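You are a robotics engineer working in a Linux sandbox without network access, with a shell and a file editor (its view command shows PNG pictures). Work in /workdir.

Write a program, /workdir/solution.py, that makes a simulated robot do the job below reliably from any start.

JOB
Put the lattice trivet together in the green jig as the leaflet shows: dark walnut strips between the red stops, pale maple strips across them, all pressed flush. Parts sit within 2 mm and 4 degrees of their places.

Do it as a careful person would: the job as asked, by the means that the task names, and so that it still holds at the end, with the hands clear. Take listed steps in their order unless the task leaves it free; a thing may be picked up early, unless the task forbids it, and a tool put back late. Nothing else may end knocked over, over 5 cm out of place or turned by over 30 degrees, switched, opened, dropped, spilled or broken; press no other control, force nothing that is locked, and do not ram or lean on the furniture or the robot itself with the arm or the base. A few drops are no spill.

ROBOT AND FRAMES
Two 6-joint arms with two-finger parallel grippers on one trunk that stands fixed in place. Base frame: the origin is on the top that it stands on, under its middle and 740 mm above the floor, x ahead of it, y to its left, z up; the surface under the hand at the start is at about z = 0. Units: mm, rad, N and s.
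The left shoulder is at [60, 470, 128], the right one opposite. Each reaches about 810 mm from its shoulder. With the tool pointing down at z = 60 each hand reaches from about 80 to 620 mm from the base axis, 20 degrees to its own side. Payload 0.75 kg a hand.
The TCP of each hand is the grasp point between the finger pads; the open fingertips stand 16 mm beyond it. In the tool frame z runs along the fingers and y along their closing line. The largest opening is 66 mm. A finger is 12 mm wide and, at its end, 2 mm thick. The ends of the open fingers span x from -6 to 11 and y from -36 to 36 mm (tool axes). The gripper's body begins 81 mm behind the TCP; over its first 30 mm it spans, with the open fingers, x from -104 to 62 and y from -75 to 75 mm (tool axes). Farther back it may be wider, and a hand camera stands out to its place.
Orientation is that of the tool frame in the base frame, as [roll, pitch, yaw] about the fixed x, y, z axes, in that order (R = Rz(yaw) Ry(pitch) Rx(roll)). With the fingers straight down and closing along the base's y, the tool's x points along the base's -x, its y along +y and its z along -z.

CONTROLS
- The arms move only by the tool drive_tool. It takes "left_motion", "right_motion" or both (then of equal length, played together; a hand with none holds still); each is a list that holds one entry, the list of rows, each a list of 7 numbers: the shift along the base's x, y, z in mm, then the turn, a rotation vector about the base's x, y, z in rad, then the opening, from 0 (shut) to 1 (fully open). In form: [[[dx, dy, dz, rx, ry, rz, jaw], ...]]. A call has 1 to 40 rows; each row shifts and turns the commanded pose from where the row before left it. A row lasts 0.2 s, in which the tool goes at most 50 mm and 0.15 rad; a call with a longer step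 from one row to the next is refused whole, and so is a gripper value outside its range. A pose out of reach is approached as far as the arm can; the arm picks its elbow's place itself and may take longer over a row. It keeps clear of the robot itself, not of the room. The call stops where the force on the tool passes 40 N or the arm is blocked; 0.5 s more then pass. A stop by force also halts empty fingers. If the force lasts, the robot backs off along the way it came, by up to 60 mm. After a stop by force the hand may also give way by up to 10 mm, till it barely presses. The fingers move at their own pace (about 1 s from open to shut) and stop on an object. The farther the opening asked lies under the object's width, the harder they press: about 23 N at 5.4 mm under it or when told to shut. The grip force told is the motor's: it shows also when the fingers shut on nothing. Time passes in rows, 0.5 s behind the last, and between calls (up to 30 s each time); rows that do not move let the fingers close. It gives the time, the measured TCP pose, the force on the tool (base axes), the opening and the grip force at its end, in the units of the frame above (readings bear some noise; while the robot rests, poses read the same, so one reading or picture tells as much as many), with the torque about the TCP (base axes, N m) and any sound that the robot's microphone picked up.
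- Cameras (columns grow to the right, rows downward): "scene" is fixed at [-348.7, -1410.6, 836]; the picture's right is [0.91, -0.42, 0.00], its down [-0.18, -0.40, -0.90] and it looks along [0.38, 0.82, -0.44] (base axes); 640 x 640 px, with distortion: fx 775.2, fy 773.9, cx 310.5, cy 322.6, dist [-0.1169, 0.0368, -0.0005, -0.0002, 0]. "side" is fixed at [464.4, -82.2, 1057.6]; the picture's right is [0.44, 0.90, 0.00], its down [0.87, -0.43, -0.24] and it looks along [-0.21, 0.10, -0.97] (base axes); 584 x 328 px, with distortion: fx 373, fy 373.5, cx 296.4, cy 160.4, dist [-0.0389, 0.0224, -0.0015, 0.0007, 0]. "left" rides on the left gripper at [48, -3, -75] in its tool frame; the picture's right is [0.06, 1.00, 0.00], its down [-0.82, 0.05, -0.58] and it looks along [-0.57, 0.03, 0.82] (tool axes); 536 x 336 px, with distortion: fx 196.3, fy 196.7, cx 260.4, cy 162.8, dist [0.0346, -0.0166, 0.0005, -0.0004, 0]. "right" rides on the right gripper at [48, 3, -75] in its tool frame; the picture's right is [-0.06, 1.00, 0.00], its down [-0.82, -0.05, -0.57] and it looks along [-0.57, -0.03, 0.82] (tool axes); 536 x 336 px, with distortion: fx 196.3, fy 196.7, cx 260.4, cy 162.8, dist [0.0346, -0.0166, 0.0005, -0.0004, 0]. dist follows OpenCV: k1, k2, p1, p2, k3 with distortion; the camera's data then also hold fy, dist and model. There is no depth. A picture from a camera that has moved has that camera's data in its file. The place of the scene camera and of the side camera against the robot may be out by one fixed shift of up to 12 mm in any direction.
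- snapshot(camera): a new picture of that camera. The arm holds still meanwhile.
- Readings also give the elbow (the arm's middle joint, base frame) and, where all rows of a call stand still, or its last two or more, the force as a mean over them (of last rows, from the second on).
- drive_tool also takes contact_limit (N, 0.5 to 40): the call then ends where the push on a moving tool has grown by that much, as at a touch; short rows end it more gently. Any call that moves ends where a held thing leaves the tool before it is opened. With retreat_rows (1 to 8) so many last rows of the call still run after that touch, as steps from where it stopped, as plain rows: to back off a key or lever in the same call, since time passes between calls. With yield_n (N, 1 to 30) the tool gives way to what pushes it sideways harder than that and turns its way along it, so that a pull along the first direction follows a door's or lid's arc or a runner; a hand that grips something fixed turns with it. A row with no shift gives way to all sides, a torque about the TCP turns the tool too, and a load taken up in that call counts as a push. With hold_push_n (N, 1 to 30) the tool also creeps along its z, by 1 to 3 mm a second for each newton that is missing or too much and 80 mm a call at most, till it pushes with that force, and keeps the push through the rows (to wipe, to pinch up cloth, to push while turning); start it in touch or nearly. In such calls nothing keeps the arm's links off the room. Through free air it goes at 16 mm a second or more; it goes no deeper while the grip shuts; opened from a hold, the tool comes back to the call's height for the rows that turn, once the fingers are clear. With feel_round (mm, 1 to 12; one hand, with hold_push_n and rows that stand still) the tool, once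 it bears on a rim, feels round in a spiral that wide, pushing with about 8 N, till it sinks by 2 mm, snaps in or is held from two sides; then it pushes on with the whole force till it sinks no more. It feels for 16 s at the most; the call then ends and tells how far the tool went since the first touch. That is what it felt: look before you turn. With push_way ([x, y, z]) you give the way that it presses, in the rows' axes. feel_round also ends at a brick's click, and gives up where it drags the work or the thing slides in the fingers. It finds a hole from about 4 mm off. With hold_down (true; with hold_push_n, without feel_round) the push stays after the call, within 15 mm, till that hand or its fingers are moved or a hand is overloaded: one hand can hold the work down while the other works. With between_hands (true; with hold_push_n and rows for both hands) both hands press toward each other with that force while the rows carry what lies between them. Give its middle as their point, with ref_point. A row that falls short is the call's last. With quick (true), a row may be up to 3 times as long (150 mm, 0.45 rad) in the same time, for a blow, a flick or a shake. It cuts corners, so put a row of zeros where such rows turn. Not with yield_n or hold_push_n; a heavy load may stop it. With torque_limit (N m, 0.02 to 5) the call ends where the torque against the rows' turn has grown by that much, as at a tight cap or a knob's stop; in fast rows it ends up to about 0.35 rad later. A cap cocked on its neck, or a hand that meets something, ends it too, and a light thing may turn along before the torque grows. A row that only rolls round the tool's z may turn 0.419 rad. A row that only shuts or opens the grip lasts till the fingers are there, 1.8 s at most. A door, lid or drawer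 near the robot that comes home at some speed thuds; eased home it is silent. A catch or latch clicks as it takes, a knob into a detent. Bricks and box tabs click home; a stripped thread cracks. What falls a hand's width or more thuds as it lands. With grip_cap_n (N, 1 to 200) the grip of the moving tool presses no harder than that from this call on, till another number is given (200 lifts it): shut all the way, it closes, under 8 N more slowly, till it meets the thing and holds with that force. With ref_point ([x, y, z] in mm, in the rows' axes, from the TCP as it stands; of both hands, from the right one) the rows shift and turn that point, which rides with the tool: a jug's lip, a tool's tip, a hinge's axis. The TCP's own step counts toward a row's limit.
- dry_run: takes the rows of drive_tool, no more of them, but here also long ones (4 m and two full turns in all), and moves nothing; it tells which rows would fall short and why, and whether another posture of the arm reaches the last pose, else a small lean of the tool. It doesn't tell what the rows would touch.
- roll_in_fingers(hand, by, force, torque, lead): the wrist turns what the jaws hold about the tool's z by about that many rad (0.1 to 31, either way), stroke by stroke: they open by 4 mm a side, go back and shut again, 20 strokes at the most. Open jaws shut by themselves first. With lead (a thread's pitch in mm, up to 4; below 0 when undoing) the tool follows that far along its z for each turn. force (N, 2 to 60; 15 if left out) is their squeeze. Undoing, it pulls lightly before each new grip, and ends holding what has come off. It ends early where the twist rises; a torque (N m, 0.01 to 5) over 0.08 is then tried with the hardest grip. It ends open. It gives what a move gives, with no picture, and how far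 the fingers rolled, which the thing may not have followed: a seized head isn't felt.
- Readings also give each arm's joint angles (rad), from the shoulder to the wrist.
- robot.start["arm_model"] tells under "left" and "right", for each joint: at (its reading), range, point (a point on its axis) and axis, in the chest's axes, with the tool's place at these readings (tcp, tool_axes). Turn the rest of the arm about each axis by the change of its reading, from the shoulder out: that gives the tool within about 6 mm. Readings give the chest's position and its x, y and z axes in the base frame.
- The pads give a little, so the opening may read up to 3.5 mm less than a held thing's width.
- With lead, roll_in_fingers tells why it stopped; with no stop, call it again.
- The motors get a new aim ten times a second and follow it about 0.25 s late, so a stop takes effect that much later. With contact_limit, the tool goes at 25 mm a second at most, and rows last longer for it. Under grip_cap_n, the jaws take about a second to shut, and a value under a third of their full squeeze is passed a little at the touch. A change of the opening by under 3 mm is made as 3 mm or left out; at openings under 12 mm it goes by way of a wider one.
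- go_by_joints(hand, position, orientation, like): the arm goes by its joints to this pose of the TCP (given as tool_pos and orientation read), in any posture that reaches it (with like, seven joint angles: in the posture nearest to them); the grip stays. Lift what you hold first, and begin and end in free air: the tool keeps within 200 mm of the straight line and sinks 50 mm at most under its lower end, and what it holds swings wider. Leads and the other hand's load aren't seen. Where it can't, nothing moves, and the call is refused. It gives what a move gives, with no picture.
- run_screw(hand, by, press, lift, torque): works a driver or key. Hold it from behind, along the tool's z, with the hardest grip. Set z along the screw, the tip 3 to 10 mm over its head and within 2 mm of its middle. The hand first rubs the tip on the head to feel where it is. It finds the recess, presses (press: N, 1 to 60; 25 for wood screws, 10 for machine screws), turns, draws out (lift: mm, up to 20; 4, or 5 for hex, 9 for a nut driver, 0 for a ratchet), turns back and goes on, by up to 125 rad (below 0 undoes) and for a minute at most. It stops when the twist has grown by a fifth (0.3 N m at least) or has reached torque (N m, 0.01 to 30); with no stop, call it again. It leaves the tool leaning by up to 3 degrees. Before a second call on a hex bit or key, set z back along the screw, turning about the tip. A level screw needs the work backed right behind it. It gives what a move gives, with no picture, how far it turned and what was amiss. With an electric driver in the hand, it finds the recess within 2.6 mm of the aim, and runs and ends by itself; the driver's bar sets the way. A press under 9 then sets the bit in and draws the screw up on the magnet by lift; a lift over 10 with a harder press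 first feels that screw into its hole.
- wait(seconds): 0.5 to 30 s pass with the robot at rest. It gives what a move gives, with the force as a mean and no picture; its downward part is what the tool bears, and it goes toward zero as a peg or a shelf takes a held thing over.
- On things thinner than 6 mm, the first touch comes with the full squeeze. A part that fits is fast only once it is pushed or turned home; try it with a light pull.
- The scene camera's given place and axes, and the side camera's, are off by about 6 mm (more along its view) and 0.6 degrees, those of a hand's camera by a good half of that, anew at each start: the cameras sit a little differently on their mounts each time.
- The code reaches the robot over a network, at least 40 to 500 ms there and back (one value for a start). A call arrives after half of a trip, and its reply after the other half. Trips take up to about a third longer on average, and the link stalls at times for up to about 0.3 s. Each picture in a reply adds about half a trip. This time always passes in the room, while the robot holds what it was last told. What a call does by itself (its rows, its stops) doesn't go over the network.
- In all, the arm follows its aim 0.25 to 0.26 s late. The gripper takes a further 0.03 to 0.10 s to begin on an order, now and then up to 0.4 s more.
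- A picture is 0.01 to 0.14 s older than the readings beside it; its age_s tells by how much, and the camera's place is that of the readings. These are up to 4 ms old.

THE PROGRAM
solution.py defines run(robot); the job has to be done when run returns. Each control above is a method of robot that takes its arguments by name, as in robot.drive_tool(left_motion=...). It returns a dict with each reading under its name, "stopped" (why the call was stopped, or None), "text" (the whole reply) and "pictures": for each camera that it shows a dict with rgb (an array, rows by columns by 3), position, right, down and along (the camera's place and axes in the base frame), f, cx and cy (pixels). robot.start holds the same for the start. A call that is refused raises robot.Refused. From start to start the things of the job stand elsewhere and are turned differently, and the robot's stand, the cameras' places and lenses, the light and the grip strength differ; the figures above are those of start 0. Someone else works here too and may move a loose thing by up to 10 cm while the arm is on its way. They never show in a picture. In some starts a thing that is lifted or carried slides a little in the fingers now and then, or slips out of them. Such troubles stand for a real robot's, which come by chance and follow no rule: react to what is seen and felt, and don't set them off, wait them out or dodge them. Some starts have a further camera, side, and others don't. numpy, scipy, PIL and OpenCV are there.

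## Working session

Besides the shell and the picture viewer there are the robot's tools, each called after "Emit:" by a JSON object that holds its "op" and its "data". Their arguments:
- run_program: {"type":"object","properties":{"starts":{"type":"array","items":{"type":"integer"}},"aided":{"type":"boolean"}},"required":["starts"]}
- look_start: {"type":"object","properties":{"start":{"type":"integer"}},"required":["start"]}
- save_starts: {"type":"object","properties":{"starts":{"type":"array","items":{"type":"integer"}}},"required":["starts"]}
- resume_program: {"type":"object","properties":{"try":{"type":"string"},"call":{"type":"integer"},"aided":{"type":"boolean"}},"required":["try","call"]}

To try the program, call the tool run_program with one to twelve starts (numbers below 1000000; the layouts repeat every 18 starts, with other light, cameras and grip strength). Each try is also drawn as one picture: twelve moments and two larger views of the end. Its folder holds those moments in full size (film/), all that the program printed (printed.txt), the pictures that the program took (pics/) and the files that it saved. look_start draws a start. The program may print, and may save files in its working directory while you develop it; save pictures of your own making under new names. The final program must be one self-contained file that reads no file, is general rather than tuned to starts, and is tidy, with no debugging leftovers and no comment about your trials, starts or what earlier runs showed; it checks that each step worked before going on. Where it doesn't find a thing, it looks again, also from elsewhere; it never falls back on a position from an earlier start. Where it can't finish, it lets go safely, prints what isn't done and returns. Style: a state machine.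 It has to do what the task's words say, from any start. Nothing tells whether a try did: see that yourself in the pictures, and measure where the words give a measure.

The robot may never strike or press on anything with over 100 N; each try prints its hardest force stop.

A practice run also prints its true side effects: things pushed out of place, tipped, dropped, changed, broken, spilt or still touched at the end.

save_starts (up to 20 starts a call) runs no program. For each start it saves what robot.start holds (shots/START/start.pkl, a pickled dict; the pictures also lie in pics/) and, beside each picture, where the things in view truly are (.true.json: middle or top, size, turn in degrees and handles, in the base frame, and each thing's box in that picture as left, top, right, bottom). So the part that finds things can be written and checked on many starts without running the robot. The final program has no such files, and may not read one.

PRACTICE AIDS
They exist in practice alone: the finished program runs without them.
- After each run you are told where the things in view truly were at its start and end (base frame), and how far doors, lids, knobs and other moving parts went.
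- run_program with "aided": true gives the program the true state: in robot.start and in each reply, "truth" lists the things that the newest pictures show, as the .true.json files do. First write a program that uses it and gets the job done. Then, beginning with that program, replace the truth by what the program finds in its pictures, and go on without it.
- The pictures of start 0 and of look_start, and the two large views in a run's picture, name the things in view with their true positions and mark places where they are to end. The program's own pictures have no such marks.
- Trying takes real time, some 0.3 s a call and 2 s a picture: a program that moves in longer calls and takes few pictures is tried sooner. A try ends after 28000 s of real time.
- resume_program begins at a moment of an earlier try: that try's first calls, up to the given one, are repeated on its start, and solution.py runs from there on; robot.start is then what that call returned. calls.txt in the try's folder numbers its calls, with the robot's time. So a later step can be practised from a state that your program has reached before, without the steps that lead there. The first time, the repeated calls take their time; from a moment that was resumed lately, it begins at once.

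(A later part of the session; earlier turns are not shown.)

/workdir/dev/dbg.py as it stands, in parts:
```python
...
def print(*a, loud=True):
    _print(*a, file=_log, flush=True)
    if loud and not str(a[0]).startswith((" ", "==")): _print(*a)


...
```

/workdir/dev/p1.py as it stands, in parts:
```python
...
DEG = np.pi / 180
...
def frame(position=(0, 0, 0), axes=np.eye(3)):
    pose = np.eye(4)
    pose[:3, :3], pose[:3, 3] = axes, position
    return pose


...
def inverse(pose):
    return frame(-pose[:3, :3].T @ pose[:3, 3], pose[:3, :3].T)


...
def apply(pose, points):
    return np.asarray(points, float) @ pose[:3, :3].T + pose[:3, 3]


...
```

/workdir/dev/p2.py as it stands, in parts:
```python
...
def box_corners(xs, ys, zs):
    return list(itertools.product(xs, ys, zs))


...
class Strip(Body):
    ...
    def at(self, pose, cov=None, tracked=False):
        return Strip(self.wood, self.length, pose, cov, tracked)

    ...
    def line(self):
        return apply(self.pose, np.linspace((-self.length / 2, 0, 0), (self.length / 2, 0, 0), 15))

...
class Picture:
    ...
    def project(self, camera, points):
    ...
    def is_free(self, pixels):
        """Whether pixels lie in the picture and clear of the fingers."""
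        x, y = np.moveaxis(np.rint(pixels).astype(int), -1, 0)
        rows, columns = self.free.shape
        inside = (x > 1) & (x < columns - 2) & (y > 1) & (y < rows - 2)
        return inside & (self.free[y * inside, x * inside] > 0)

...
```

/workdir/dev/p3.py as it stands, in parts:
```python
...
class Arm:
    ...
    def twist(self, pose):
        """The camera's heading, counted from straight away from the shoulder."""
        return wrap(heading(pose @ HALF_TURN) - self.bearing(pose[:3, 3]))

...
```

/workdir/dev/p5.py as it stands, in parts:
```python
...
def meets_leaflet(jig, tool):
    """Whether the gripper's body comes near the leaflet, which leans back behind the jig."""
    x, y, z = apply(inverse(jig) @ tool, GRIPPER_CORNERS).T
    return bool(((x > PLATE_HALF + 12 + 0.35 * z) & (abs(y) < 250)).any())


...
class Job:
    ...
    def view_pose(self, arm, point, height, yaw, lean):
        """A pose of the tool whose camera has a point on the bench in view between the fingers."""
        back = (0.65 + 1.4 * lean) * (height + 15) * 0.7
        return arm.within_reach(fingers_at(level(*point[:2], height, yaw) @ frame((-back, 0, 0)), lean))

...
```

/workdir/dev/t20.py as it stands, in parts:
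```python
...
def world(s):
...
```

```bash
cd /workdir; cat > dev/t22.py <<'E'
__name__='x'; exec(open('/workdir/dev/t20.py').read())
W=[world(s) for s in range(18)]
rng=np.random.default_rng(0)
cands=[(x,y,yaw,230,-15) for x in (-180,-120,-60,0,60) for y in range(60,560,60) for yaw in (0,45,90,-45)]
items=[];wt=[]
for s,(job,strips) in enumerate(W):
    for st in strips:
        for k in range(11):
            a=rng.uniform(0,6.28); t=st.at(frame((k>0)*100*np.array([np.cos(a),np.sin(a),0])*rng.uniform(.4,1))@st.pose)
            if abs(apply(inverse(job.bench.jig),t.line())[:,:2]).max(1).min()<135: continue
            items.append((s,apply(t.pose,box_corners((-t.length/2-8,-30,0,30,t.length/2+8),(-10,10),(0,9))))); wt.append(10 if k==0 else 1)
wt=np.array(wt); S=np.array([i[0] for i in items]); P=np.array([i[1] for i in items])
cover=np.zeros((len(cands),len(items)),bool)
for s,(job,_) in enumerate(W):
    for ci,(x,y,yaw,h,lean) in enumerate(cands):
        for side,arm in ((1,job.arms[0]),(-1,job.arms[1])):
            p=job.view_pose(arm,apply(job.bench.jig,(x,y*side,0)),h,-side*yaw*DEG,lean*DEG)
            if abs(arm.twist(p))>140*DEG or meets_leaflet(job.bench.jig,p): continue
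            cover[ci,S==s]|=arm.pic.is_free(arm.pic.project(p@arm.mount,P[S==s])).all(1)
n=np.zeros(len(items))
for k in range(12):
    g=(cover*(wt*np.where(n==0,1,0.08**n))).sum(1); b=g.argmax(); n+=cover[b]
    print(cands[b],'unseen orig',((n==0)&(wt==10)).sum(),'moved',((n==0)&(wt==1)).sum(),'once',(n==1).sum(),len(items)); cover[b]=False
E
python dev/t22.py
```

```text
(-180, 120, -45, 230, -15) unseen orig 17 moved 270 once 1511 1798
(-60, 60, 90, 230, -15) unseen orig 0 moved 98 once 463 1798
(-180, 240, -45, 230, -15) unseen orig 0 moved 37 once 223 1798
(-120, 300, 45, 230, -15) unseen orig 0 moved 14 once 96 1798
(-120, 300, 90, 230, -15) unseen orig 0 moved 5 once 34 1798
(-60, 240, 0, 230, -15) unseen orig 0 moved 0 once 30 1798
(0, 420, 90, 230, -15) unseen orig 0 moved 0 once 17 1798
(-120, 420, 0, 230, -15) unseen orig 0 moved 0 once 9 1798
(-60, 240, 90, 230, -15) unseen orig 0 moved 0 once 3 1798
(-180, 180, -45, 230, -15) unseen orig 0 moved 0 once 0 1798
(-120, 540, 90, 230, -15) unseen orig 0 moved 0 once 0 1798
(-180, 360, 0, 230, -15) unseen orig 0 moved 0 once 0 1798
```

```bash
cd /workdir; sed -i 's/for x in (-180,-120,-60,0,60)/for x in (-110,-50,10,70)/; s/P\[S==s\])).all(1)$/P[S==s])).all(1)\&(np.linalg.norm(P[S==s].mean(1)[:,:2]-(p@arm.mount)[:2,3],axis=1)<260)/' dev/t22.py; python dev/t22.py
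```

```text
(-50, 240, 0, 230, -15) unseen orig 47 moved 556 once 1195 1798
(-50, 300, 90, 230, -15) unseen orig 10 moved 213 once 1267 1798
(-110, 240, 0, 230, -15) unseen orig 6 moved 141 once 517 1798
(-50, 420, 0, 230, -15) unseen orig 2 moved 74 once 306 1798
(-110, 180, 45, 230, -15) unseen orig 0 moved 38 once 254 1798
(-50, 300, 45, 230, -15) unseen orig 0 moved 22 once 139 1798
(70, 480, 45, 230, -15) unseen orig 0 moved 8 once 111 1798
(-50, 60, 90, 230, -15) unseen orig 0 moved 3 once 80 1798
(-50, 180, 90, 230, -15) unseen orig 0 moved 0 once 56 1798
(10, 360, -45, 230, -15) unseen orig 0 moved 0 once 29 1798
(-50, 420, 45, 230, -15) unseen orig 0 moved 0 once 17 1798
(-110, 180, 0, 230, -15) unseen orig 0 moved 0 once 10 1798
```

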